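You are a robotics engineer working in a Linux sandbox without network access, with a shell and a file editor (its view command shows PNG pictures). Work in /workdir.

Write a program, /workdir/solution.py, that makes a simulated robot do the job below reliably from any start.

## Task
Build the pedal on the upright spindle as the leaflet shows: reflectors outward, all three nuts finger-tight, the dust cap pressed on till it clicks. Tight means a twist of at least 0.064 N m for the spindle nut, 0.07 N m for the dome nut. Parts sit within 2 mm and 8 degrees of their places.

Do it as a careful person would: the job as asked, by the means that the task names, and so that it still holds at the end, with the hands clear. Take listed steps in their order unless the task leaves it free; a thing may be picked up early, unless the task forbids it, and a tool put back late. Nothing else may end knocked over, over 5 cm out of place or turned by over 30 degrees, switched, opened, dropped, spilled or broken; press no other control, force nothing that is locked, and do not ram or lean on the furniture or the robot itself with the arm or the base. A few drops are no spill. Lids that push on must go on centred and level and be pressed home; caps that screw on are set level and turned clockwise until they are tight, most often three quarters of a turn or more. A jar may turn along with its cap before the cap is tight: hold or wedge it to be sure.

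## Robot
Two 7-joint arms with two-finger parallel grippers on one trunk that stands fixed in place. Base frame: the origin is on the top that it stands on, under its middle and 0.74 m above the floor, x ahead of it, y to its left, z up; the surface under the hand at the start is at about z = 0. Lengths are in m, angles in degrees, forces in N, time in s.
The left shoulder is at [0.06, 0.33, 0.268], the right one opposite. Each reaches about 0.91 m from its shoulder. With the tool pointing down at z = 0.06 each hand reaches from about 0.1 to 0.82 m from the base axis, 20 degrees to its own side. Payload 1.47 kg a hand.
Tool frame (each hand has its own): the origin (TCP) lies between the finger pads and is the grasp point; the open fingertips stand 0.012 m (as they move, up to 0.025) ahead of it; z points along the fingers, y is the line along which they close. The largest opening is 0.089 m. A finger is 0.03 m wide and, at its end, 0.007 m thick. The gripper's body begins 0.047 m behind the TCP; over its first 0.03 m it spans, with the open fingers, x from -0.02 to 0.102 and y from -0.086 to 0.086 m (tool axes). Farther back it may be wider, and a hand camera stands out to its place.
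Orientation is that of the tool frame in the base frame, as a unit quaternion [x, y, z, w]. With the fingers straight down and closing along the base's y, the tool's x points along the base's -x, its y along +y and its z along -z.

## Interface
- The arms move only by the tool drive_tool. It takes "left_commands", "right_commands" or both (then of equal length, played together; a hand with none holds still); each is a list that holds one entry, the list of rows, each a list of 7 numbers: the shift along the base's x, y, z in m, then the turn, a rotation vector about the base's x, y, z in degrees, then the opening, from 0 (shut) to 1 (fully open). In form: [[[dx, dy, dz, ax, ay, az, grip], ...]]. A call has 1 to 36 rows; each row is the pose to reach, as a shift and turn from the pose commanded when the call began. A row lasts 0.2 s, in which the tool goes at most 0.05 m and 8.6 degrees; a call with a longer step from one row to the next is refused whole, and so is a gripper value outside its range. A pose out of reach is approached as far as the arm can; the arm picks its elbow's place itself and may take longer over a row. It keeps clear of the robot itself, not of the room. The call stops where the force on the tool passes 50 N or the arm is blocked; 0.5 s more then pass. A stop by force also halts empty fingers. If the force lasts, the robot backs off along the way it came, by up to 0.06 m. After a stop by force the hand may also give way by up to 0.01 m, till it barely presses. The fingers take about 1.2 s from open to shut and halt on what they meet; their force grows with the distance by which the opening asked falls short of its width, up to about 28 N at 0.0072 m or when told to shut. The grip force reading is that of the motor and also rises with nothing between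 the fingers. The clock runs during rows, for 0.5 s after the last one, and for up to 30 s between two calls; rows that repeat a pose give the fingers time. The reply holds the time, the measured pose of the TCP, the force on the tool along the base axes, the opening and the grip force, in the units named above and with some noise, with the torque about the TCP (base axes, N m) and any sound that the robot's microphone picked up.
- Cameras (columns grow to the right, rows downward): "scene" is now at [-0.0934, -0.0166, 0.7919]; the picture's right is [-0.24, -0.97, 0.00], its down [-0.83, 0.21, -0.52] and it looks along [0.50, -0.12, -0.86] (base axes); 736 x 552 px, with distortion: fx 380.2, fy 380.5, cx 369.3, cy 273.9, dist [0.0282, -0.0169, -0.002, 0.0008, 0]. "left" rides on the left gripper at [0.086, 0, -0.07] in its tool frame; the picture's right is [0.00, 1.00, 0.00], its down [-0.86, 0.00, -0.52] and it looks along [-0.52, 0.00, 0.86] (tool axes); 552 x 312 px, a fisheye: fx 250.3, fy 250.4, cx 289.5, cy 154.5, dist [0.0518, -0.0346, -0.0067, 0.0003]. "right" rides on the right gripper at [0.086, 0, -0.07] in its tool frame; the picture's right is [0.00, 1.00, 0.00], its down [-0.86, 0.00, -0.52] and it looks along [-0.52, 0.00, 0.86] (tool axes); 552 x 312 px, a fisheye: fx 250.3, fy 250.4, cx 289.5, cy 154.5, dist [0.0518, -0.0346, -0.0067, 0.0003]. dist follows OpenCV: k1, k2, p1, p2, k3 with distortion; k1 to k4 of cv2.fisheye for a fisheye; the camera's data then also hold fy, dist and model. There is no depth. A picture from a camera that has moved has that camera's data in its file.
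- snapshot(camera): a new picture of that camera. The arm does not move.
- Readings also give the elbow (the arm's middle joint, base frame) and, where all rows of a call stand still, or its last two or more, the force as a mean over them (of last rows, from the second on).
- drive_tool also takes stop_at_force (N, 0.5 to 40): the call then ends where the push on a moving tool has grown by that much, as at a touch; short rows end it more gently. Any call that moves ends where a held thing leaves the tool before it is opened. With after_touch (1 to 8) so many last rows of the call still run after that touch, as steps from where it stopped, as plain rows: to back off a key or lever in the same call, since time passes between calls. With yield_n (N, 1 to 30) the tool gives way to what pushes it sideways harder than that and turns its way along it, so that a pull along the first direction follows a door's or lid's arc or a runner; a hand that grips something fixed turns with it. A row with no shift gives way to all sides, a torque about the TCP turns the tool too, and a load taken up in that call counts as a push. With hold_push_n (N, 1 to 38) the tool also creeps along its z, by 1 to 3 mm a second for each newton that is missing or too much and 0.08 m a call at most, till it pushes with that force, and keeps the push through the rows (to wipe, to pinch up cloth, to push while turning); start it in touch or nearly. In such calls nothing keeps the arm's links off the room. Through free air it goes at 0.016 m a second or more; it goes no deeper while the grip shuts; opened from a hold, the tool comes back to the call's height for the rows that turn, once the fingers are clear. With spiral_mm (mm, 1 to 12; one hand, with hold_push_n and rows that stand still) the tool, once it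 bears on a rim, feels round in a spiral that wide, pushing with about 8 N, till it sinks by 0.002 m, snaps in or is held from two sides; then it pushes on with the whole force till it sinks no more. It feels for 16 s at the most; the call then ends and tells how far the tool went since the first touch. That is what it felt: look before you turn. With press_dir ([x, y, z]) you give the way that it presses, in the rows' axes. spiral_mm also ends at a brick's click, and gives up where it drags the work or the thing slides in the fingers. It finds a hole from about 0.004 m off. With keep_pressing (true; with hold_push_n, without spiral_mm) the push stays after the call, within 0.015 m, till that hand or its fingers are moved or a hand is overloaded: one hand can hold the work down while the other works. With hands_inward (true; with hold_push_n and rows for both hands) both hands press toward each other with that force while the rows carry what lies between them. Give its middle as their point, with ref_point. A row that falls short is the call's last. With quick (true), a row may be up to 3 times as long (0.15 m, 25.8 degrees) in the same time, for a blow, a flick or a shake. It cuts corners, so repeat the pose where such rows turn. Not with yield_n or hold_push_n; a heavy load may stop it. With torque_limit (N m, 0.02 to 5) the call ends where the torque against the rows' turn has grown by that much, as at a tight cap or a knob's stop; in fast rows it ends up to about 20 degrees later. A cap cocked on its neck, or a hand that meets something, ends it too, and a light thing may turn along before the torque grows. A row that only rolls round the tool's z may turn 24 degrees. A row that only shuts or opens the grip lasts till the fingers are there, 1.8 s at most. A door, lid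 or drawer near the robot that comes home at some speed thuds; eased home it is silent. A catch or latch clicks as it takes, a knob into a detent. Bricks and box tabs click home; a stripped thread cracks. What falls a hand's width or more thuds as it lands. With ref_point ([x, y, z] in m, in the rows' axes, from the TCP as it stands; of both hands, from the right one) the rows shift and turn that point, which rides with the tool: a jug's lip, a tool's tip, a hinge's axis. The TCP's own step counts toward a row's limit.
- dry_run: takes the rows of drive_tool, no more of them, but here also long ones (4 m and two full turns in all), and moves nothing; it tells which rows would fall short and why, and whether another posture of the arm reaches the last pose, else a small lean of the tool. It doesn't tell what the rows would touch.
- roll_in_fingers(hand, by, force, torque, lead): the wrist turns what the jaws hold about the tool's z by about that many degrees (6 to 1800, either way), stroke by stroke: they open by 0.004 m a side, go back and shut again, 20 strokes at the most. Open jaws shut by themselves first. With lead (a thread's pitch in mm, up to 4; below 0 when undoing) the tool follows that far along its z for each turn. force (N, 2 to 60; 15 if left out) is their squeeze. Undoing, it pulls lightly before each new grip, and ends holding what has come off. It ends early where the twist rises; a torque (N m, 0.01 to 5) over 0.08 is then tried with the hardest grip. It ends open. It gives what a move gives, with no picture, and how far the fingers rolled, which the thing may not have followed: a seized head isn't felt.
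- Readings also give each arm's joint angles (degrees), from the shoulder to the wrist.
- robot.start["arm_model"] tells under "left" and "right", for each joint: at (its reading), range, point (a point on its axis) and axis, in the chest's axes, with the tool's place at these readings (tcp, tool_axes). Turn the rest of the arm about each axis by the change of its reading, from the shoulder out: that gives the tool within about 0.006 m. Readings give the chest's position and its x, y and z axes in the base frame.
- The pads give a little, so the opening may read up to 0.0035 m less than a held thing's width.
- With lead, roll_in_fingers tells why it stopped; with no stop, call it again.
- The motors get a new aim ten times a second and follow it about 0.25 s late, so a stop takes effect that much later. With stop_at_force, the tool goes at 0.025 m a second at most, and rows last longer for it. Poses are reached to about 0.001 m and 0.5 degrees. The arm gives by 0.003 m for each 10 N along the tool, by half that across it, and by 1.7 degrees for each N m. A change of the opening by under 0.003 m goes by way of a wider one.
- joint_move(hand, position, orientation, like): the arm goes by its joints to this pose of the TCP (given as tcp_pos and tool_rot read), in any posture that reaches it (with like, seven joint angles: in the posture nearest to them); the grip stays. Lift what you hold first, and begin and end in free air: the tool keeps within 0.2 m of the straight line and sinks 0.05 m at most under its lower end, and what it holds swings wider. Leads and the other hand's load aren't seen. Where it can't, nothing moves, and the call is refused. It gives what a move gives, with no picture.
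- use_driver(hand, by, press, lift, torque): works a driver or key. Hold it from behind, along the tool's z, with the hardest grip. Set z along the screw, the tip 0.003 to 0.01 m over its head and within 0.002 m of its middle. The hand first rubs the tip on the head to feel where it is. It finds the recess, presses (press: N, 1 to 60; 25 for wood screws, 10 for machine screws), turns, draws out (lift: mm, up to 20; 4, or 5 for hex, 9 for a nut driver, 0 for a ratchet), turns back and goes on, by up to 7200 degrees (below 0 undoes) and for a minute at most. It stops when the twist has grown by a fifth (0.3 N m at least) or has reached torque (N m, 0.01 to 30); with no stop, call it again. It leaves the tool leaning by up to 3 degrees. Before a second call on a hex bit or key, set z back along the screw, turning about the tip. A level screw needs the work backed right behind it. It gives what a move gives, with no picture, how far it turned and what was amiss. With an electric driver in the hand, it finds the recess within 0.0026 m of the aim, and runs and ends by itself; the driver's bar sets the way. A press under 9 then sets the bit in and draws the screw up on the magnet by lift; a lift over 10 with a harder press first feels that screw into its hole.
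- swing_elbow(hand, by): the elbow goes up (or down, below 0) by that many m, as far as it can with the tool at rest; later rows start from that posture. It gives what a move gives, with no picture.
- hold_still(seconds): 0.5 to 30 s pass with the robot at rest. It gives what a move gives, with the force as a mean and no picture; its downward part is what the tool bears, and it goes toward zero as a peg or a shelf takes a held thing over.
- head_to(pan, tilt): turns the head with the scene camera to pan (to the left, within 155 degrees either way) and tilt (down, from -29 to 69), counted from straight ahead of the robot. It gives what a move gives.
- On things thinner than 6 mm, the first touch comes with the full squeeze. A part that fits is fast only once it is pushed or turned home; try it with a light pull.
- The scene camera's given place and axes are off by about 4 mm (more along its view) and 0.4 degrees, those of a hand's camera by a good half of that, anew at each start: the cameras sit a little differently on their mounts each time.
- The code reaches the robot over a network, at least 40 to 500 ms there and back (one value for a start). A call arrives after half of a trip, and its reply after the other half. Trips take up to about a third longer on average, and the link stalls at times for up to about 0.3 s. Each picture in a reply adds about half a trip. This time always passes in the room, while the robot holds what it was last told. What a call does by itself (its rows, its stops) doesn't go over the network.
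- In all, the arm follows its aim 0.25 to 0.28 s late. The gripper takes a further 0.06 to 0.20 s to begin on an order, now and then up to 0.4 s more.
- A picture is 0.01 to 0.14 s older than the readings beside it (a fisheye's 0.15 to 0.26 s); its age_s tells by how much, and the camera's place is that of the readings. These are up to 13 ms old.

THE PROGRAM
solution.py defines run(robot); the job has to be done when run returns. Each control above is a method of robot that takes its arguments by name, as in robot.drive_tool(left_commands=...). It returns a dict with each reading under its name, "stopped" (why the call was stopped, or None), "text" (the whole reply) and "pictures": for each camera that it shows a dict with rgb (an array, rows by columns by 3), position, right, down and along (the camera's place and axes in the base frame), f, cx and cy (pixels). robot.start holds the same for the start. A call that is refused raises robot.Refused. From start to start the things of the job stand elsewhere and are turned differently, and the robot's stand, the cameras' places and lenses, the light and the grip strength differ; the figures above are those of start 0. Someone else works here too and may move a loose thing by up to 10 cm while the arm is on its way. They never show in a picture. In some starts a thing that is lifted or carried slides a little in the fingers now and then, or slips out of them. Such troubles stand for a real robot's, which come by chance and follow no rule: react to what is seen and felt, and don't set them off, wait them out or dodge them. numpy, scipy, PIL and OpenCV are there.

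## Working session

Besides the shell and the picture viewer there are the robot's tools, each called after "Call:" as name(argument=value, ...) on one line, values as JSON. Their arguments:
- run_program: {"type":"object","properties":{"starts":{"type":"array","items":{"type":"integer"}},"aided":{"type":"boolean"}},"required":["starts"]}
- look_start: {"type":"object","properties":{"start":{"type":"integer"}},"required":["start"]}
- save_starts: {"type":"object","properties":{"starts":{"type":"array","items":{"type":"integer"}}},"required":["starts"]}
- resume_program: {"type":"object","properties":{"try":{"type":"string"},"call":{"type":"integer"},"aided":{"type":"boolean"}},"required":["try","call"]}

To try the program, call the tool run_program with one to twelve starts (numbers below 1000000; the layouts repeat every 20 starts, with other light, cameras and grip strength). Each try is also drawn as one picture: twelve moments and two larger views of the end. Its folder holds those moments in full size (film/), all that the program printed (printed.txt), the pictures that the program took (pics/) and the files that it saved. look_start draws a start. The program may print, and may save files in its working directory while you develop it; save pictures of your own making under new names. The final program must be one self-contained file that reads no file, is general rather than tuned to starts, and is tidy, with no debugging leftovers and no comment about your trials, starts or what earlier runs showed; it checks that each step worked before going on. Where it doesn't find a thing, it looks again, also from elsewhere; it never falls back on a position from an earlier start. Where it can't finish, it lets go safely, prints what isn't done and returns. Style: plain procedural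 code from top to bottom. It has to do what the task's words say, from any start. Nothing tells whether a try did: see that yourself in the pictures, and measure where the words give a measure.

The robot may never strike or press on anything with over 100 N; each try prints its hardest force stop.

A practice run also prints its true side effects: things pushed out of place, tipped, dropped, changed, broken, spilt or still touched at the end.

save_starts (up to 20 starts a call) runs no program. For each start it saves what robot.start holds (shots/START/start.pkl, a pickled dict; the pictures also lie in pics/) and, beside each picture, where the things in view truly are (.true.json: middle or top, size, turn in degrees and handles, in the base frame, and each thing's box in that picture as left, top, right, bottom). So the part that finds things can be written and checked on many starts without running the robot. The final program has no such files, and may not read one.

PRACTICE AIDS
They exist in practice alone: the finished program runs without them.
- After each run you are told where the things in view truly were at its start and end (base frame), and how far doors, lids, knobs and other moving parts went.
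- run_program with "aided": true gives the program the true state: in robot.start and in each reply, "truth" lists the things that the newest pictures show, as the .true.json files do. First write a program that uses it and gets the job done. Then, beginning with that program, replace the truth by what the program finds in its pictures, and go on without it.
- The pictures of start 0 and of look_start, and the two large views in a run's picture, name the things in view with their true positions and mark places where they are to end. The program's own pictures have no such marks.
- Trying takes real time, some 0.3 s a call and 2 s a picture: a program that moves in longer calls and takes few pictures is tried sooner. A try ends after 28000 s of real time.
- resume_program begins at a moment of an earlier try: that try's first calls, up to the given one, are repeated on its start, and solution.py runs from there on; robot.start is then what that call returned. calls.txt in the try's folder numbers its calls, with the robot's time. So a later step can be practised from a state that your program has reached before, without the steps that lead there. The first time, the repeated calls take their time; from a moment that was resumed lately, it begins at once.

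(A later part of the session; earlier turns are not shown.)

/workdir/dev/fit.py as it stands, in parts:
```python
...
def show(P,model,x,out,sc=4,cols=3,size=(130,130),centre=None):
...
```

Call:
run_program(starts=[0,1,4], aided=true)

```text
start 0: the program ran to its end; ended at 1471 s after 1021 calls; force stops 0; side effects: none; picture: runs/020_start0/film.png
truly, at the start (base frame, m): large bearing middle [0.286, 0.059, 0.025], turned -90.0 degrees; pedal barrel middle [0.42, 0.025, 0.052], turned -90.0 degrees; small bearing middle [0.286, -0.009, 0.025], turned -90.0 degrees; brass washer middle [0.346, 0.059, 0.023], turned -90.0 degrees; pedal end plate middle [0.295, -0.258, 0.019], turned -87.0 degrees; rubber tread middle [0.486, -0.225, 0.031], turned -55.0 degrees; amber reflector middle [0.35, -0.287, 0.041], turned 3.0 degrees; rubber tread middle [0.453, -0.128, 0.031], turned 159.0 degrees; amber reflector middle [0.347, -0.223, 0.041], turned 3.0 degrees; spindle nut middle [0.346, -0.009, 0.025], turned -90.0 degrees; dust cap middle [0.24, -0.089, 0.01], turned 60.0 degrees; dome nut middle [0.362, -0.359, 0.007], turned 98.0 degrees; dome nut middle [0.501, -0.139, 0.007], turned -40.0 degrees; spoke guard middle [0.451, 0.16, 0.077], turned -90.0 degrees; shiny twenty-eight-tooth sprocket middle [0.403, 0.16, 0.065], turned -90.0 degrees; shiny sixteen-tooth sprocket middle [0.354, 0.16, 0.041], turned -90.0 degrees
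truly, at the end (base frame, m): large bearing middle [0.348, -0.13, 0.039], turned -127.0 degrees; pedal barrel middle [0.348, -0.13, 0.078], turned -95.0 degrees; small bearing middle [0.348, -0.13, 0.118], turned -128.0 degrees; brass washer middle [0.348, -0.13, 0.122], turned 169.0 degrees; pedal end plate middle [0.348, -0.13, 0.109], turned -95.0 degrees; rubber tread middle [0.346, -0.16, 0.077], turned -96.0 degrees; amber reflector middle [0.345, -0.168, 0.076], turned 84.0 degrees; rubber tread middle [0.351, -0.101, 0.077], turned 86.0 degrees; amber reflector middle [0.351, -0.093, 0.076], turned 85.0 degrees; spindle nut middle [0.348, -0.13, 0.126], turned -98.0 degrees; dust cap middle [0.349, -0.13, 0.127], turned 34.0 degrees; dome nut middle [0.28, -0.058, 0.006], turned 161.0 degrees; dome nut middle [0.346, -0.159, 0.117], turned -100.0 degrees; peg board middle [0.325, -0.256, 0.012], turned -87.0 degrees; peg board middle [0.358, 0.025, 0.019], turned -90.0 degrees; leaflet middle [0.63, -0.139, 0.133], turned -92.0 degrees
1, 1.0, 0.4] T [-0.03, 0.0, -0.02] gap 13.0 true-bel [ 0.5 -0.2 -0.3] yaw 153.0 tilt 0 | barrel true-bel [ 0.1 -0.1  0.3] yaw -91.0 tilt 1
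1263.9     stroke 4 axis [ 347.5 -159.8  120.3] F [0.3, 1.2, 0.1] T [0.04, 0.02, 0.04] gap 12.8 true-bel [-0.5 -0.2 -0.3] yaw 32.0 tilt 0 | barrel true-bel [ 1.1 -0.1  0.3] yaw -93.0 tilt 0
1306.3     stroke 8 axis [ 347.5 -159.8  119.2] F [-0.6, 1.3, 0.3] T [0.0, 0.03, -0.03] gap 12.6 true-bel [-0.5 -0.2  0.8] yaw -86.0 tilt 0 | barrel true-bel [ 0.1 -0.1  1.3] yaw -92.0 tilt 0
1345.9     stroke 12 axis [ 347.5 -159.8  118.1] F [0.3, 1.5, 0.5] T [0.09, -0.02, -0.01] gap 12.9 true-bel [-1.5 -0.2 -0.1] yaw 152.0 tilt 0 | barrel true-bel [ 0.1 -0.1  0.3] yaw -94.0 tilt 0
1387.6     stroke 16 axis [ 347.5 -159.8  117. ] F [0.5, 1.1, -0.2] T [0.07, 0.0, -0.04] gap 12.8 true-bel [ 0.5 -0.2 -0. ] yaw 32.0 tilt 1 | barrel true-bel [ 0.1 -0.1  0.3] yaw -91.0 tilt 1
1405.5     >  {'torque_limit': 0.12} row 6 (right hand): the torque grew by the amount asked; the commanded pose is now the mea  z 137.9 F [0.5, -1.0, -0.3] T [-0.05, -0.04, -0.02] gap 11.3 
1406.2     stroke 18 axis [ 347.5 -159.8  116.5] F [0.5, -1.0, -0.3] T [-0.05, -0.04, -0.02] gap 11.3 true-bel [-1.5  0.8  0.5] yaw -100.0 tilt 0 | barrel true-bel [0.1 0.9 0.3] yaw -95.0 tilt 0
1415.8   seat view 147 dome nut pedal 84.9 [ 0.1 -0.4] match 0.99 raised -0.4 off [ 0.3  0.2 -0.4] yaw 51.9 true-bel [ 0.3  0.5 -0.1] yaw -100.0 tilt 0
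1415.8  fit_dust_cap
1428.3    close dust cap views 149  [239.5 -88.6   9.8] yaw 5  match 1.01 true-bel [ 0.5 -0.4  0.2] yaw 60.0 tilt 0
1428.3    grip yaw -250 lean -0 point [ 0.   0.  18.2] roll 82 clear [6, 6]
1444.6      held view 153 0.57 d [-0.2  0.1 -0.2] rot [-0.  -0.1 -0. ] foot [239.3 -88.   19.4] true-bel [-0.3  0.  -0.1] yaw 60.0 tilt 0
1444.6    picked gap 25.2 lean [ 0. -0.] foot [239.3 -88.   19.4] true-bel [-0.3  0.  -0.1] yaw 60.0 tilt 0
1448.1     held view 154 0.43 d [-0.1  0.1 -0.1] rot [-0. -0. -0.] foot [ 348.  -133.1  152.5] true-bel [-0.   0.1 -0.2] yaw 35.0 tilt 0
1450.1     held view 155 0.35 d [-0.  -0.1  0. ] rot [ 0. -0.  0.] foot [ 347.7 -130.8  137.9] true-bel [ 0.3 -0.2 -0.6] yaw 35.0 tilt 0
1456.6     >  {}  {'heard': 'snap'} z 146.4 F [-0.6, 0.0, 0.7] T [-0.01, -0.01, 0.04] gap 33.8 
1457.8   push_down
1469.4      >  {'hold_push_n': 33}   z 160.4 F [-11.4, -3.5, 30.7] T [-0.13, 0.26, 0.02] gap 0.1 
1470.8    TROUBLE the hand fell short
Not done: dust cap: the hand fell short.
1470.8  END real 1719 cpu 111

start 1: the program ran to its end; ended at 631 s after 615 calls; force stops 0; side effects: none; picture: runs/020_start1/film.png
truly, at the start (base frame, m): large bearing middle [0.328, 0.098, 0.025], turned -92.0 degrees; pedal barrel middle [0.245, -0.034, 0.042], turned 74.0 degrees; small bearing middle [0.325, 0.03, 0.025], turned -92.0 degrees; brass washer middle [0.388, 0.095, 0.023], turned -92.0 degrees; pedal end plate middle [0.379, -0.254, 0.019], turned -91.0 degrees; rubber tread middle [0.261, -0.206, 0.031], turned -145.0 degrees; amber reflector middle [0.432, -0.286, 0.041], turned -1.0 degrees; rubber tread middle [0.246, -0.15, 0.031], turned 2.0 degrees; amber reflector middle [0.433, -0.222, 0.041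], turned -1.0 degrees; spindle nut middle [0.385, 0.028, 0.025], turned -92.0 degrees; dust cap middle [0.269, -0.269, 0.01], turned -115.0 degrees; dome nut middle [0.175, -0.353, 0.007], turned -26.0 degrees; dome nut middle [0.485, -0.165, 0.007], turned 5.0 degrees; spoke guard middle [0.451, 0.21, 0.077], turned -90.0 degrees; shiny twenty-eight-tooth sprocket middle [0.403, 0.21, 0.065], turned -90.0 degrees; shiny sixteen-tooth sprocket middle [0.354, 0.21, 0.041], turned -90.0 degrees
truly, at the end (base frame, m): large bearing middle [0.348, -0.08, 0.039], turned -98.0 degrees; pedal barrel middle [0.347, -0.08, 0.078], turned 90.0 degrees; small bearing middle [0.348, -0.08, 0.121], turned -104.0 degrees; brass washer middle [0.222, 0.059, 0.001], turned -87.0 degrees; pedal end plate middle [0.379, -0.254, 0.019], turned -91.0 degrees; rubber tread middle [0.261, -0.206, 0.031], turned -145.0 degrees; amber reflector middle [0.432, -0.286, 0.041], turned -1.0 degrees; rubber tread middle [0.246, -0.15, 0.031], turned 2.0 degrees; amber reflector middle [0.433, -0.222, 0.041], turned -1.0 degrees; spindle nut middle [0.385, 0.028, 0.025], turned -92.0 degrees; dust cap middle [0.269, -0.269, 0.01], turned -115.0 degrees; dome nut middle [0.175, -0.353, 0.007], turned -26.0 degrees; dome nut middle [0.485, -0.165, 0.007], turned 5.0 degrees; shiny twelve-tooth sprocket middle [0.257, 0.212, 0.033], turned -90.0 degrees; shiny twenty-tooth sprocket middle [0.306, 0.21, 0.049], turned -90.0 degrees; peg board middle [0.399, 0.061, 0.019], turned -92.0 degrees
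554.7       dry: row 24, 25, 26, 27, 28, 29, 30 (row 24: the arm would meet the robot's body; short by 0.0 m and 122.0 degrees; another posture of 
 554.7       dry: row 25, 26, 27, 28, 29, 30, 31, 32, 33 (row 25: the arm would meet the robot's body; short by 0.0 m and 117.0 degrees; another pos
 554.7       dry: row 24, 25, 26, 27, 28, 29, 30, 31, 32, 33, 34, 35 (row 24: the arm would meet the robot's body; short by 0.0 m and 123.0 degrees;
 554.7       dry: row 24, 25 (row 24: the arm would meet the robot's body; short by 0.001 m and 136.0 degrees; another posture of the arm reaches th
 554.7       dry: row 13, 14, 15, 16, 17, 18, 19 (row 13: the arm would meet the robot's body; short by 0.001 m and 119.0 degrees; another posture o
 554.7       dry: row 24, 25, 26, 27 (row 24: the arm would meet the robot's body; short by 0.001 m and 131.0 degrees; another posture of the arm re
 554.7       dry: row 24, 25, 26, 27, 28, 29, 30 (row 24: the arm would meet the robot's body; short by 0.001 m and 133.0 degrees; another posture o
 554.7       dry: row 24, 25, 26, 27, 28, 29, 30, 31, 32 (row 24: the arm would meet the robot's body; short by 0.0 m and 129.0 degrees; another pos
 566.7    close washer views 83  [223.7  61.6   0.9] yaw -1  match 1.48 true-bel [ 0.3 -0.6  0.1] yaw -86.0 tilt 0
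 566.7    grip yaw -166 lean -0 point [ 0.   0.  21.7] roll 28 clear [6, 6]
 581.1      >  {'stop_at_force': 2} row 7 force b  z 25.0 F [0.3, 0.3, -0.6] T [0.0, -0.01, 0.03] gap 23.8 
 585.1    TROUBLE the fingers missed the washer
Trying again: the fingers missed the washer.
 596.2    close washer views 87  [223.3  63.2   0.9] yaw -3  match 1.52 true-bel [-0.3 -0.2  0.1] yaw -87.0 tilt 0
 596.2    grip yaw -213 lean -0 point [ 0.   0.  21.7] roll 67 clear [6, 6]
 604.6      >  {'stop_at_force': 2} row 8 force b  z 25.1 F [0.1, 0.2, 0.6] T [-0.02, 0.04, 0.0] gap 24.1 
 608.7    TROUBLE the fingers missed the washer
Trying again: the fingers missed the washer.
 618.2    close washer views 91  [221.3  59.9   0.9] yaw -0  match 1.51 true-bel [-0.3 -0.9  0.1] yaw -88.0 tilt 0
 618.2    grip yaw -105 lean 0 point [ 0.   0.  21.7] roll -23 clear [6, 6]
 626.7      >  {'stop_at_force': 2} row 7 force b  z 25.3 F [0.4, -0.6, 1.9] T [-0.01, 0.01, -0.01] gap 24.1 
 630.6    TROUBLE the fingers missed the washer
Trying again: the fingers missed the washer.
 630.6   TROUBLE the washer could not be picked up
Not done: washer: the washer could not be picked up.
 630.6  END real 642 cpu 79

start 4: the program ran to its end; ended at 664 s after 440 calls; force stops 0; side effects: pedal tread is still touched; picture: runs/020_start4/film.png
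truly, at the start (base frame, m): large bearing middle [0.286, 0.009, 0.025], turned -90.0 degrees; pedal barrel middle [0.421, -0.196, 0.042], turned -92.0 degrees; small bearing middle [0.286, -0.059, 0.025], turned -90.0 degrees; brass washer middle [0.346, 0.009, 0.023], turned -90.0 degrees; pedal end plate middle [0.228, -0.341, 0.019], turned -86.0 degrees; rubber tread middle [0.471, -0.416, 0.031], turned 33.0 degrees; amber reflector middle [0.284, -0.369, 0.041], turned 4.0 degrees; rubber tread middle [0.252, -0.18, 0.031], turned -49.0 degrees; amber reflector middle [0.28, -0.305, 0.041], turned 4.0 degrees; spindle nut middle [0.346, -0.059, 0.025], turned -90.0 degrees; dust cap middle [0.173, -0.103, 0.01], turned 151.0 degrees; dome nut middle [0.319, -0.123, 0.007], turned 27.0 degrees; dome nut middle [0.185, -0.175, 0.007], turned 55.0 degrees; peg board middle [0.26, -0.339, 0.012], turned -86.0 degrees; shiny twenty-eight-tooth sprocket middle [0.403, 0.11, 0.065], turned -90.0 degrees; spoke guard middle [0.451, 0.11, 0.077], turned -90.0 degrees
truly, at the end (base frame, m): large bearing middle [0.348, -0.18, 0.039], turned -124.0 degrees; pedal barrel middle [0.348, -0.18, 0.078], turned -90.0 degrees; small bearing middle [0.348, -0.18, 0.118], turned -104.0 degrees; pedal end plate middle [0.228, -0.341, 0.019], turned -86.0 degrees; rubber tread middle [0.471, -0.416, 0.031], turned 33.0 degrees; amber reflector middle [0.284, -0.369, 0.041], turned 4.0 degrees; rubber tread middle [0.251, -0.18, 0.051], turned -49.0 degrees; amber reflector middle [0.28, -0.305, 0.041], turned 4.0 degrees; dust cap middle [0.173, -0.103, 0.01], turned 151.0 degrees; dome nut middle [0.319, -0.123, 0.007], turned 27.0 degrees; dome nut middle [0.185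, -0.175, 0.007], turned 55.0 degrees; peg board middle [0.26, -0.339, 0.012], turned -86.0 degrees; peg board middle [0.358, -0.025, 0.019], turned -90.0 degrees; shiny twelve-tooth sprocket middle [0.257, 0.112, 0.033], turned -90.0 degrees; shiny twenty-tooth sprocket middle [0.306, 0.11, 0.049], turned -90.0 degrees; shiny sixteen-tooth sprocket middle [0.354, 0.11, 0.041], turned -90.0 degrees
2 off [ 0.1 -0.1  0.2] yaw -1.7 true-bel [-0.4 -0.4  0.2] yaw -110.0 tilt 0
 442.5  fit_spindle_nut
 455.4    close spindle nut views 68  [346.1 -59.   25.3] yaw 4  match 1.12 true-bel [-0.1  0.  -0.3] yaw -90.0 tilt 0
 455.4    grip yaw -116 lean 0 point [ 0.  0. 20.] roll 9 clear [6, 6]
 467.2      held view 72 0.42 d [-0.  0. -0.] rot [-0. -0.  0.] foot [346.4 -59.8  46.3] true-bel [0.6 0.8 0.4] yaw -88.0 tilt 0
 467.2    picked gap 13.1 lean [ 0. -0.] foot [346.4 -59.8  46.3] true-bel [0.6 0.8 0.4] yaw -88.0 tilt 0
 471.1     held view 73 0.31 d [ 0.1 -0.   0.1] rot [0. 0. 0.] foot [ 347.8 -180.8  151.6] true-bel [ 0.2  0.8 -0.9] yaw -105.0 tilt 0
 473.3     held view 74 0.22 d [-0.  0. -0.] rot [-0.  0. -0.] foot [ 348.5 -180.1  138.1] true-bel [ 0.5  0.2 -1.4] yaw -105.0 tilt 0
 476.4     >  {'stop_at_force': 2.5} row 6 force b  z 157.8 F [-0.2, -0.3, 0.4] T [-0.03, 0.0, 0.01] gap 12.8 foot [ 348.5 -179.7  131.3] true-bel [-0.4 -0.3 -0.6] yaw -105.0 tilt 0
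 537.5     > roll_in_fingers {'by': 1800, 'lead': 1.25, 'force': 15, 'torque': 0.12}  {'fingers rolled': 1070.0, 'strokes': 7} z 153.1 F [-0.2, -0.3, 0.2] T [-0.02, 0.0, 0.02] gap 21.4 
 607.0     > roll_in_fingers {'by': 1800, 'lead': 1.25, 'force': 15, 'torque': 0.12}  {'fingers rolled': 1080.0, 'strokes': 7} z 148.2 F [0.2, -1.2, 0.2] T [-0.02, 0.01, 0.03] gap 21.4 
 627.2     > roll_in_fingers {'by': 1800, 'lead': 1.25, 'force': 15, 'torque': 0.12} the twist at the wrist rose to the torque asked for {'fingers rolled': 11.0, 'strokes': 2} z 148.0 F [0.7, -0.8, -0.1] T [0.03, -0.02, 0.02] gap 20.3 
 634.6   seat view 75 spindle nut pedal 89.9 [0.2 0.4] match 0.78 raised 0.7 off [-0.1  0.1  0.7] yaw 14.1 true-bel [-0.4 -0.4 -0.5] yaw -105.0 tilt 0
 634.6  fit_tread
 646.0    close tread views 77  [ 252.1 -179.6   31. ] yaw -49  match 1.12 true-bel [-0.1 -0.4  0. ] yaw -49.0 tilt 0
 646.0    grip yaw -49 lean -0 point [ 0.   0.  13.8] roll -36 clear [6, 6]
 663.0      held view 81 0.58 d [ 0.4 -0.1  0.1] rot [-0.   0.3  0.3] foot [ 251.5 -180.    20.4] true-bel [-0.6  0.1 -0.4] yaw -49.0 tilt 0
 663.0    picked gap 23.8 lean [ 0. -0.] foot [ 251.5 -180.    20.4] true-bel [-0.6  0.1 -0.4] yaw -49.0 tilt 0
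 663.0      dry: row 26, 27, 28, 29 (row 26: joint 2, 7 at its end (1 is at the shoulder); short by 0.003 m and 28.0 degrees; another posture of th
 663.0   TROUBLE the hand can't bring the tread to its place
Not done: tread: the hand can't bring the tread to its place.
 663.0  END real 628 cpu 77
```

```bash
cd /workdir; cat > dev/show.sh <<'E'
#!/bin/bash
# show.sh run_start from to
awk -v a=${2:-0} -v b=${3:-99999} '($1+0>=a && $1+0<=b) || $1+0==0' /workdir/runs/$1/printed.txt | sed -e 's/  */ /g' -e 's/\[ /[/g' -e "s/{'stop_at_force': \([0-9.]*\)}/f\1/" -e 's/true-bel/tb/' -e 's/ force b* *z/ z/' | cut -c1-${4:-190}
E
chmod +x dev/show.sh; dev/show.sh 020_start0 480 1270
```

```text
 539.3 > roll_in_fingers {'by': 1800, 'lead': 1.25, 'force': 15, 'torque': 0.12} {'fingers rolled': 1190.0, 'strokes': 7} z 149.2 F [-0.9, 0.4, 0.3] T [0.0, -0.02, -0.01] gap 21.3 
 599.2 > roll_in_fingers {'by': 1800, 'lead': 1.25, 'force': 15, 'torque': 0.12} {'fingers rolled': 940.0, 'strokes': 6} z 146.9 F [0.0, -0.7, -0.2] T [0.03, -0.01, 0.0] gap 21.3 
 619.0 > roll_in_fingers {'by': 1800, 'lead': 1.25, 'force': 15, 'torque': 0.12} the twist at the wrist rose to the torque asked for {'fingers rolled': 11.0, 'strokes': 2} z 147.3 F [-0.1, -
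 626.6 seat view 67 spindle nut pedal 88.1 [-0.6 -0.7] match 0.82 raised 0.1 off [0.6 -0.2 0.1] yaw 25.0 tb [0.3 -0. 0.1] yaw -98.0 tilt 0
 626.6 fit_tread
 637.8 close tread views 69 [452.8 -128.1 31. ] yaw 159 match 1.15 tb [0.2 0.1 -0. ] yaw 159.0 tilt 0
 637.8 grip yaw -201 lean -0 point [0. 0. 13.8] roll 49 clear [6, 6]
 655.5 held view 73 0.61 d [-0.2 0.1 -0.2] rot [-0.1 0. 0.1] foot [452.3 -128.2 20.4] tb [-0.3 0.1 -0.4] yaw 159.0 tilt 0
 655.5 picked gap 24.2 lean [-0. 0.] foot [452.3 -128.2 20.4] tb [-0.3 0.1 -0.4] yaw 159.0 tilt 0
 660.2 held view 74 0.61 d [-0.1 0.1 -0.1] rot [-0.1 0. 0.1] foot [347.6 -102.6 154.1] tb [0.4 -0.5 -0.1] yaw 88.0 tilt 0
 662.6 held view 75 0.50 d [0. 0. -0.1] rot [-0. 0.1 0. ] foot [347.6 -103. 126.5] tb [0.4 -0.1 -0.5] yaw 88.0 tilt 0
 668.3 in True [0.4 -0.4 -4.9] foot [348.8 -101.9 112.6] tb [0.4 -0. 0.4] yaw 88.0 tilt 0
 669.6 > f5 row 4 z 175.1 F [-0.5, -0.1, 0.7] T [-0.01, -0.02, 0.04] gap 24.2 foot [349.2 -101.6 109.7] tb [-0. -0.3 0.3] yaw 88.0 tilt 1
 678.2 slid foot [348.6 -101.8 46.8] tb [0.4 -0.2 0.2] yaw 88.0 tilt 0
 687.6 seat view 76 tread pedal 88.4 [-0.4 -0.8] match 0.94 raised 0.1 off [-0.3 -0.3 0.1] yaw 0.2 tb [0.2 0.1 -0.5] yaw 89.0 tilt 0
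 687.6 fit_tread
 702.1 close tread views 78 [486.2 -225.2 31. ] yaw -56 match 0.98 tb [-0.2 0.2 -0. ] yaw -55.0 tilt 0
 702.1 grip yaw -56 lean -0 point [0. 0. 13.8] roll -110 clear [6, 5]
 718.6 held view 82 0.55 d [-0.2 -0.1 -0.2] rot [0.1 -0.1 -0.6] foot [486. -226.9 76.3] tb [-0. -0.1 -0.3] yaw -55.0 tilt 0
 718.6 picked gap 24.5 lean [-0. -0.] foot [486. -226.9 76.3] tb [-0. -0.1 -0.3] yaw -55.0 tilt 0
 722.2 held view 83 0.62 d [-0.2 -0.4 -0.2] rot [0.2 -0.1 -0.4] foot [347.8 -160.4 152.6] tb [0.2 0.3 -0.6] yaw -91.0 tilt 0
 724.5 held view 84 0.61 d [0.4 0.2 0.1] rot [-0.1 0.3 0.2] foot [348.2 -159.3 125.3] tb [-0.2 0.4 -0.3] yaw -92.0 tilt 0
 728.9 > f2 row 8 z 183.1 F [-0.3, 0.7, 0.1] T [-0.02, -0.01, 0.01] gap 24.5 foot [347.6 -158.1 118. ] tb [-0.6 0.2 -0. ] yaw -92.0 tilt 0
 732.7 > f2 row 8 z 182.6 F [0.5, 0.5, -0.3] T [0.01, 0.01, -0.01] gap 23.8 foot [347.2 -158.6 117.5] tb [-0.2 0.7 -0.5] yaw -92.0 tilt 0
 737.9 in True [0.6 0.5 -4.1] foot [347.4 -159.2 113.4] tb [-0.3 -0.1 -0.4] yaw -92.0 tilt 1
 744.5 slid foot [347.2 -160.2 46.6] tb [-0.1 -0.1 0.4] yaw -92.0 tilt 1
 753.8 seat view 85 tread pedal 88.7 [-0.3 -0.7] match 0.98 raised -0.4 off [0.6 0. -0.4] yaw -1.0 tb [-0.1 0.3 -0.3] yaw -92.0 tilt 0
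 753.8 fit_reflector
 765.3 seat view 88 tread pedal 88.7 [-0. -0.7] match 0.85 raised -0.5 off [-0.2 -0.1 -0.5] yaw 0.9 tb [0.3 -0.2 0. ] yaw 89.0 tilt 0
 777.3 close reflector views 90 [347.4 -223.3 40.5] yaw 3 match 1.13 tb [-0.4 0.3 0.5] yaw 3.0 tilt 0
 777.3 grip yaw -87 lean 0 point [0. 0. 18.] roll -72 clear [6, 6]
 791.5 held view 94 0.48 d [-0.1 -0.1 -0. ] rot [0. -0. 0.1] foot [345.8 -224.2 38. ] tb [0.2 0.1 0.5] yaw 2.0 tilt 0
 791.5 picked gap 2.9 lean [0.4 0. ] foot [345.8 -224.2 38. ] tb [0.2 0.1 0.5] yaw 2.0 tilt 0
 796.5 held view 95 0.69 d [0. 0.2 -0. ] rot [-0.1 0. 0.1] foot [349.7 -91.9 152.5] tb [-0.7 -0.1 -0. ] yaw 89.0 tilt 0
 799.0 held view 96 0.64 d [-0.1 -0.1 -0. ] rot [0. -0.1 -0.2] foot [349.1 -93.8 115.9] tb [-0.2 -0.2 0.6] yaw 90.0 tilt 0
 804.7 in True [0.5 -0.2 -4.4] foot [349.3 -93.5 103.5] tb [-0.2 -0.4 -0. ] yaw 89.0 tilt 0
 809.9 slid foot [349. -93.3 72.3] tb [0.1 0.4 0.2] yaw 89.0 tilt 0
 818.6 seat view 97 reflector pedal 88.9 [0. -0.9] match 0.86 raised -1.0 off [0. 0. -1.] yaw 1.5 tb [-0.5 0.2 -0. ] yaw 87.0 tilt 0
 818.6 fit_reflector
 829.3 seat view 100 tread pedal 88.4 [-0.1 -0.9] match 0.91 raised -0.2 off [0.2 0.1 -0.2] yaw -0.6 tb [-0.1 -0. -0.3] yaw -92.0 tilt 0
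 843.4 close reflector views 102 [349.2 -287.1 40.5] yaw 3 match 1.29 tb [-0.2 0.1 0.5] yaw 3.0 tilt 0
 843.4 grip yaw -267 lean -0 point [0. 0. 18.] roll 76 clear [6, 6]
 856.7 held view 106 0.58 d [-0. 0.1 -0. ] rot [-0. -0. 0.2] foot [350. -287.3 38.8] tb [-0.2 0.3 -0.3] yaw 3.0 tilt 0
 856.7 picked gap 2.9 lean [0.1 0.5] foot [350. -287.3 38.8] tb [-0.2 0.3 -0.3] yaw 3.0 tilt 0
 861.8 held view 107 0.69 d [-0. 0.1 -0. ] rot [-0.1 -0. -0. ] foot [346.8 -168.1 153.3] tb [0.3 0.1 0.2] yaw 88.0 tilt 0
 864.3 held view 108 0.63 d [-0.1 -0.2 -0. ] rot [0.1 -0.1 -0.2] foot [347.4 -168.8 115.3] tb [-0.4 -0.2 0.2] yaw 88.0 tilt 0
 868.5 > f2 row 7 z 179.9 F [0.0, -0.7, 0.6] T [-0.04, 0.0, -0.01] gap 2.9 foot [347.9 -168.1 108. ] tb [0.1 0.1 -0.5] yaw 88.0 tilt 0
 871.9 > f2 row 6 z 179.5 F [0.0, 0.5, 0.6] T [0.02, -0.02, 0.0] gap 2.9 foot [346.9 -167.9 107.6] tb [0.1 -0.1 -0.1] yaw 88.0 tilt 0
 876.0 > f2 row 10 z 179.5 F [0.3, -0.4, -0.3] T [-0.01, -0.02, 0.01] gap 2.9 foot [346.6 -167.9 107.6] tb [0.1 -0. -0.1] yaw 88.0 tilt 0
 880.2 > f2 row 10 z 179.5 F [-1.2, -0.2, 0.2] T [-0.02, 0.03, -0.02] gap 2.9 foot [347.7 -168.1 107.6] tb [0.3 0.1 -0.1] yaw 88.0 tilt 0
 884.0 > f2 row 7 z 179.8 F [0.2, 0.4, 0.7] T [-0.03, 0.02, 0.0] gap 2.9 foot [346.9 -167.9 107.9] tb [0.1 -0.1 -0.4] yaw 87.0 tilt 0
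 888.0 > f2 row 9 z 179.5 F [0.0, -0.7, 1.6] T [-0.04, -0.01, 0.0] gap 2.9 foot [347.6 -168.4 107.6] tb [0.4 0.4 -0.1] yaw 88.0 tilt 0
 892.1 > f2 row 9 z 179.5 F [0.8, -0.2, 0.9] T [0.0, -0.01, -0.01] gap 2.9 foot [347.1 -168.1 107.6] tb [-0.1 0.1 -0.1] yaw 88.0 tilt 0
 897.3 in True [-0.8 0. -4.5] foot [346.1 -168.4 103.8] tb [-0.2 0.5 -0.3] yaw 88.0 tilt 0
 901.7 slid foot [346.3 -168.8 72.9] tb [0.6 -0.1 0.6] yaw 88.0 tilt 0
 910.6 seat view 109 reflector pedal 88.7 [0.1 -1. ] match 1.19 raised 0.0 off [1.2 0.4 0. ] yaw 0.3 tb [-0.5 0.4 -0.9] yaw 87.0 tilt 0
 910.6 fit_end_plate
 923.3 close end plate views 111 [293.6 -257.8 19.3] yaw 93 match 0.97 tb [0.4 -0.2 -0.3] yaw -87.0 tilt 0
 923.3 grip yaw -267 lean 0 point [0. 0. 19.8] roll 96 clear [6, 6]
 937.5 held view 115 0.64 d [-0.1 -0.1 0. ] rot [0. -0.1 0. ] foot [293. -258.5 49.6] tb [0. -0.5 0.2] yaw -87.0 tilt 0
 937.5 picked gap 28.9 lean [-0. -0.] foot [293. -258.5 49.6] tb [0. -0.5 0.2] yaw -87.0 tilt 0
 941.3 held view 116 0.56 d [0.1 0.2 0.1] rot [-0. 0.1 -0.1] foot [348.8 -131. 153.5] tb [0.2 -0. 0.2] yaw -91.0 tilt 0
 943.6 held view 117 0.61 d [-0.2 0. -0.1] rot [-0. 0.1 0. ] foot [348.2 -131.3 128.3] tb [-0.2 -0.7 0.5] yaw -92.0 tilt 1
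 947.3 > f2 row 5 z 143.4 F [-1.1, 0.6, 0.3] T [0.04, 0.0, -0.04] gap 28.9 foot [348.8 -130.1 119.8] tb [0.1 -0.9 -0. ] yaw -92.0 tilt 0
 950.6 > f2 row 6 z 143.6 F [0.8, 0.0, 0.6] T [-0.01, -0.01, -0.01] gap 28.9 foot [348.3 -129.7 120. ] tb [-0.3 -0.3 -0.2] yaw -91.0 tilt 0
 954.3 > f2 row 7 z 143.6 F [0.6, -0.9, 0.6] T [0.06, 0.01, 0.01] gap 28.9 foot [348.3 -130.8 120. ] tb [-0.3 -0.2 -0.2] yaw -92.0 tilt 1
 960.3 in True [-0.3 -0.1 -5.7] foot [347.8 -130.9 113.8] tb [0.2 -0.1 -0. ] yaw -91.0 tilt 0
 963.7 slid foot [348.4 -129.5 109.3] tb [-0.4 -0.5 0.5] yaw -91.0 tilt 0
 973.2 seat view 118 end plate pedal 90.8 [-1.1 -1. ] match 0.82 raised 0.9 off [0.3 -1.8 0.9] yaw -1.9 tb [-0.6 -0.5 -0.6] yaw -91.0 tilt 2
 973.2 fit_dome_nut
 988.1 close dome nut views 120 [361.9 -358.7 6.5] yaw 36 match 1.03 tb [0.1 -0.3 0.5] yaw 98.0 tilt 0
 988.1 grip yaw -84 lean -0 point [-8. 0. 21.5] roll -99 clear [6, 6]
1003.6 held view 124 0.29 d [-0.2 -0.1 -0.2] rot [0. -0. -0.] foot [361.4 -359.8 21.5] tb [0.6 -0.1 -0.1] yaw 98.0 tilt 0
1003.6 picked gap 13.1 lean [-0. 0.] foot [361.4 -359.8 21.5] tb [0.6 -0.1 -0.1] yaw 98.0 tilt 0
1008.0 held view 125 0.36 d [-0.1 0. -0.1] rot [0. 0. 0.] foot [345.5 -102. 154.2] tb [0.5 0. -0.7] yaw 178.0 tilt 0
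1010.3 held view 126 0.28 d [-0.1 0. -0.1] rot [0. 0. -0.] foot [346.1 -103.2 126. ] tb [-0.1 0.2 -0.5] yaw 178.0 tilt 0
1014.6 > f2.5 row 12 z 146.4 F [0.2, -1.0, 0.1] T [-0.01, -0.02, -0.01] gap 11.3 foot [345.8 -101.3 118.3] tb [0.2 0.3 -0.8] yaw 179.0 tilt 0
1018.2 > {'torque_limit': 0.12, 'hold_push_n': 2} z 145.9 F [0.4, -0.8, 0.8] T [-0.01, -0.03, 0.0] gap 11.3 
1019.0 stroke 0 axis [346.5 -101.8 124.3] F [0.4, -0.8, 0.8] T [-0.01, -0.03, 0.0] gap 11.3 tb [-1.5 -0.2 -0.3] yaw 59.0 tilt 0 | barrel true-bel [1.4 0.8 0.3] yaw -92.0 tilt 1
1058.8 stroke 4 axis [346.5 -101.8 123.2] F [-0.4, 1.0, 0.4] T [-0.01, 0.0, -0.02] gap 0.1 tb [-66.5 43.8 -117.2] yaw 161.0 tilt 90 | barrel true-bel [1.4 -0.2 0.3] yaw -92.0 tilt 0
1098.4 stroke 8 axis [346.5 -101.8 122.1] F [0.0, -0.1, -0.2] T [0.0, 0.04, 0.0] gap 0.0 tb [-66.5 43.8 -116.1] yaw 161.0 tilt 90 | barrel true-bel [1.4 -0.2 0.3] yaw -92.0 tilt 0
1138.1 stroke 12 axis [346.5 -101.8 121. ] F [0.2, 0.0, 0.5] T [-0.01, 0.03, 0.0] gap 0.0 tb [-66.5 43.8 -115. ] yaw 161.0 tilt 90 | barrel true-bel [1.4 -0.2 0.3] yaw -92.0 tilt 0
1174.7 > {'torque_limit': 0.12} row 3 (right hand): the held thing left the tool; the commanded pose is now the measured o z 142.2 F [0.5, 0.7, 0.5] T [-0.02, 0.01, 0.01] gap 0.0 
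1175.5 stroke 16 axis [346.5 -101.8 119.9] F [0.5, 0.7, 0.5] T [-0.02, 0.01, 0.01] gap 0.0 tb [-66.5 43.8 -113.9] yaw 161.0 tilt 90 | barrel true-bel [1.4 -0.2 0.3] yaw -91.0 tilt 0
1184.3 seat view 132 dome nut pedal 88.8 [0. -1.] match 0.31 raised 4.3 off [-0.7 -0.5 4.3] yaw 22.5 tb [-69.1 44.6 -115.8] yaw 161.0 tilt 90
1184.3 fit_dome_nut
1196.2 close dome nut views 134 [501.5 -139. 6.5] yaw 16 match 1.20 tb [-0.5 0. 0.5] yaw -40.0 tilt 0
1196.2 grip yaw 16 lean 0 point [8. 0. 21.5] roll -165 clear [5, 6]
1209.6 held view 138 0.13 d [0. 0. 0.] rot [0. 0. 0.] foot [501. -139.1 23.7] tb [-0. 0.1 -0.2] yaw -40.0 tilt 0
1209.6 picked gap 13.0 lean [-0. 0.] foot [501. -139.1 23.7] tb [-0. 0.1 -0.2] yaw -40.0 tilt 0
1213.8 held view 139 0.46 d [-0. -0. -0.] rot [-0. 0. -0.] foot [347.8 -158. 152.5] tb [-0.8 0.1 0. ] yaw -87.0 tilt 0
1216.0 held view 140 0.38 d [-0.1 -0.1 -0.1] rot [0. 0. -0.1] foot [346.3 -159.9 126.4] tb [-0.3 -0.1 0. ] yaw -87.0 tilt 0
1220.5 > f2.5 row 13 z 141.7 F [-0.5, 1.6, -1.8] T [0.09, -0.01, -0.03] gap 13.0 foot [347.4 -160.6 115.3] tb [-0.4 0.6 0.1] yaw -88.0 tilt 0
1224.1 > {'torque_limit': 0.12, 'hold_push_n': 2} z 141.1 F [-0.1, 1.0, 0.4] T [-0.03, 0.0, -0.02] gap 13.0 
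1224.9 stroke 0 axis [347.5 -159.8 121.3] F [-0.1, 1.0, 0.4] T [-0.03, 0.0, -0.02] gap 13.0 tb [0.5 -0.2 -0.3] yaw 153.0 tilt 0 | barrel true-bel [0.1 -0.1 0.3] yaw -91.0 tilt 1
1263.9 stroke 4 axis [347.5 -159.8 120.3] F [0.3, 1.2, 0.1] T [0.04, 0.02, 0.04] gap 12.8 tb [-0.5 -0.2 -0.3] yaw 32.0 tilt 0 | barrel true-bel [1.1 -0.1 0.3] yaw -93.0 tilt 0
Not done: dust cap: the hand fell short.
```

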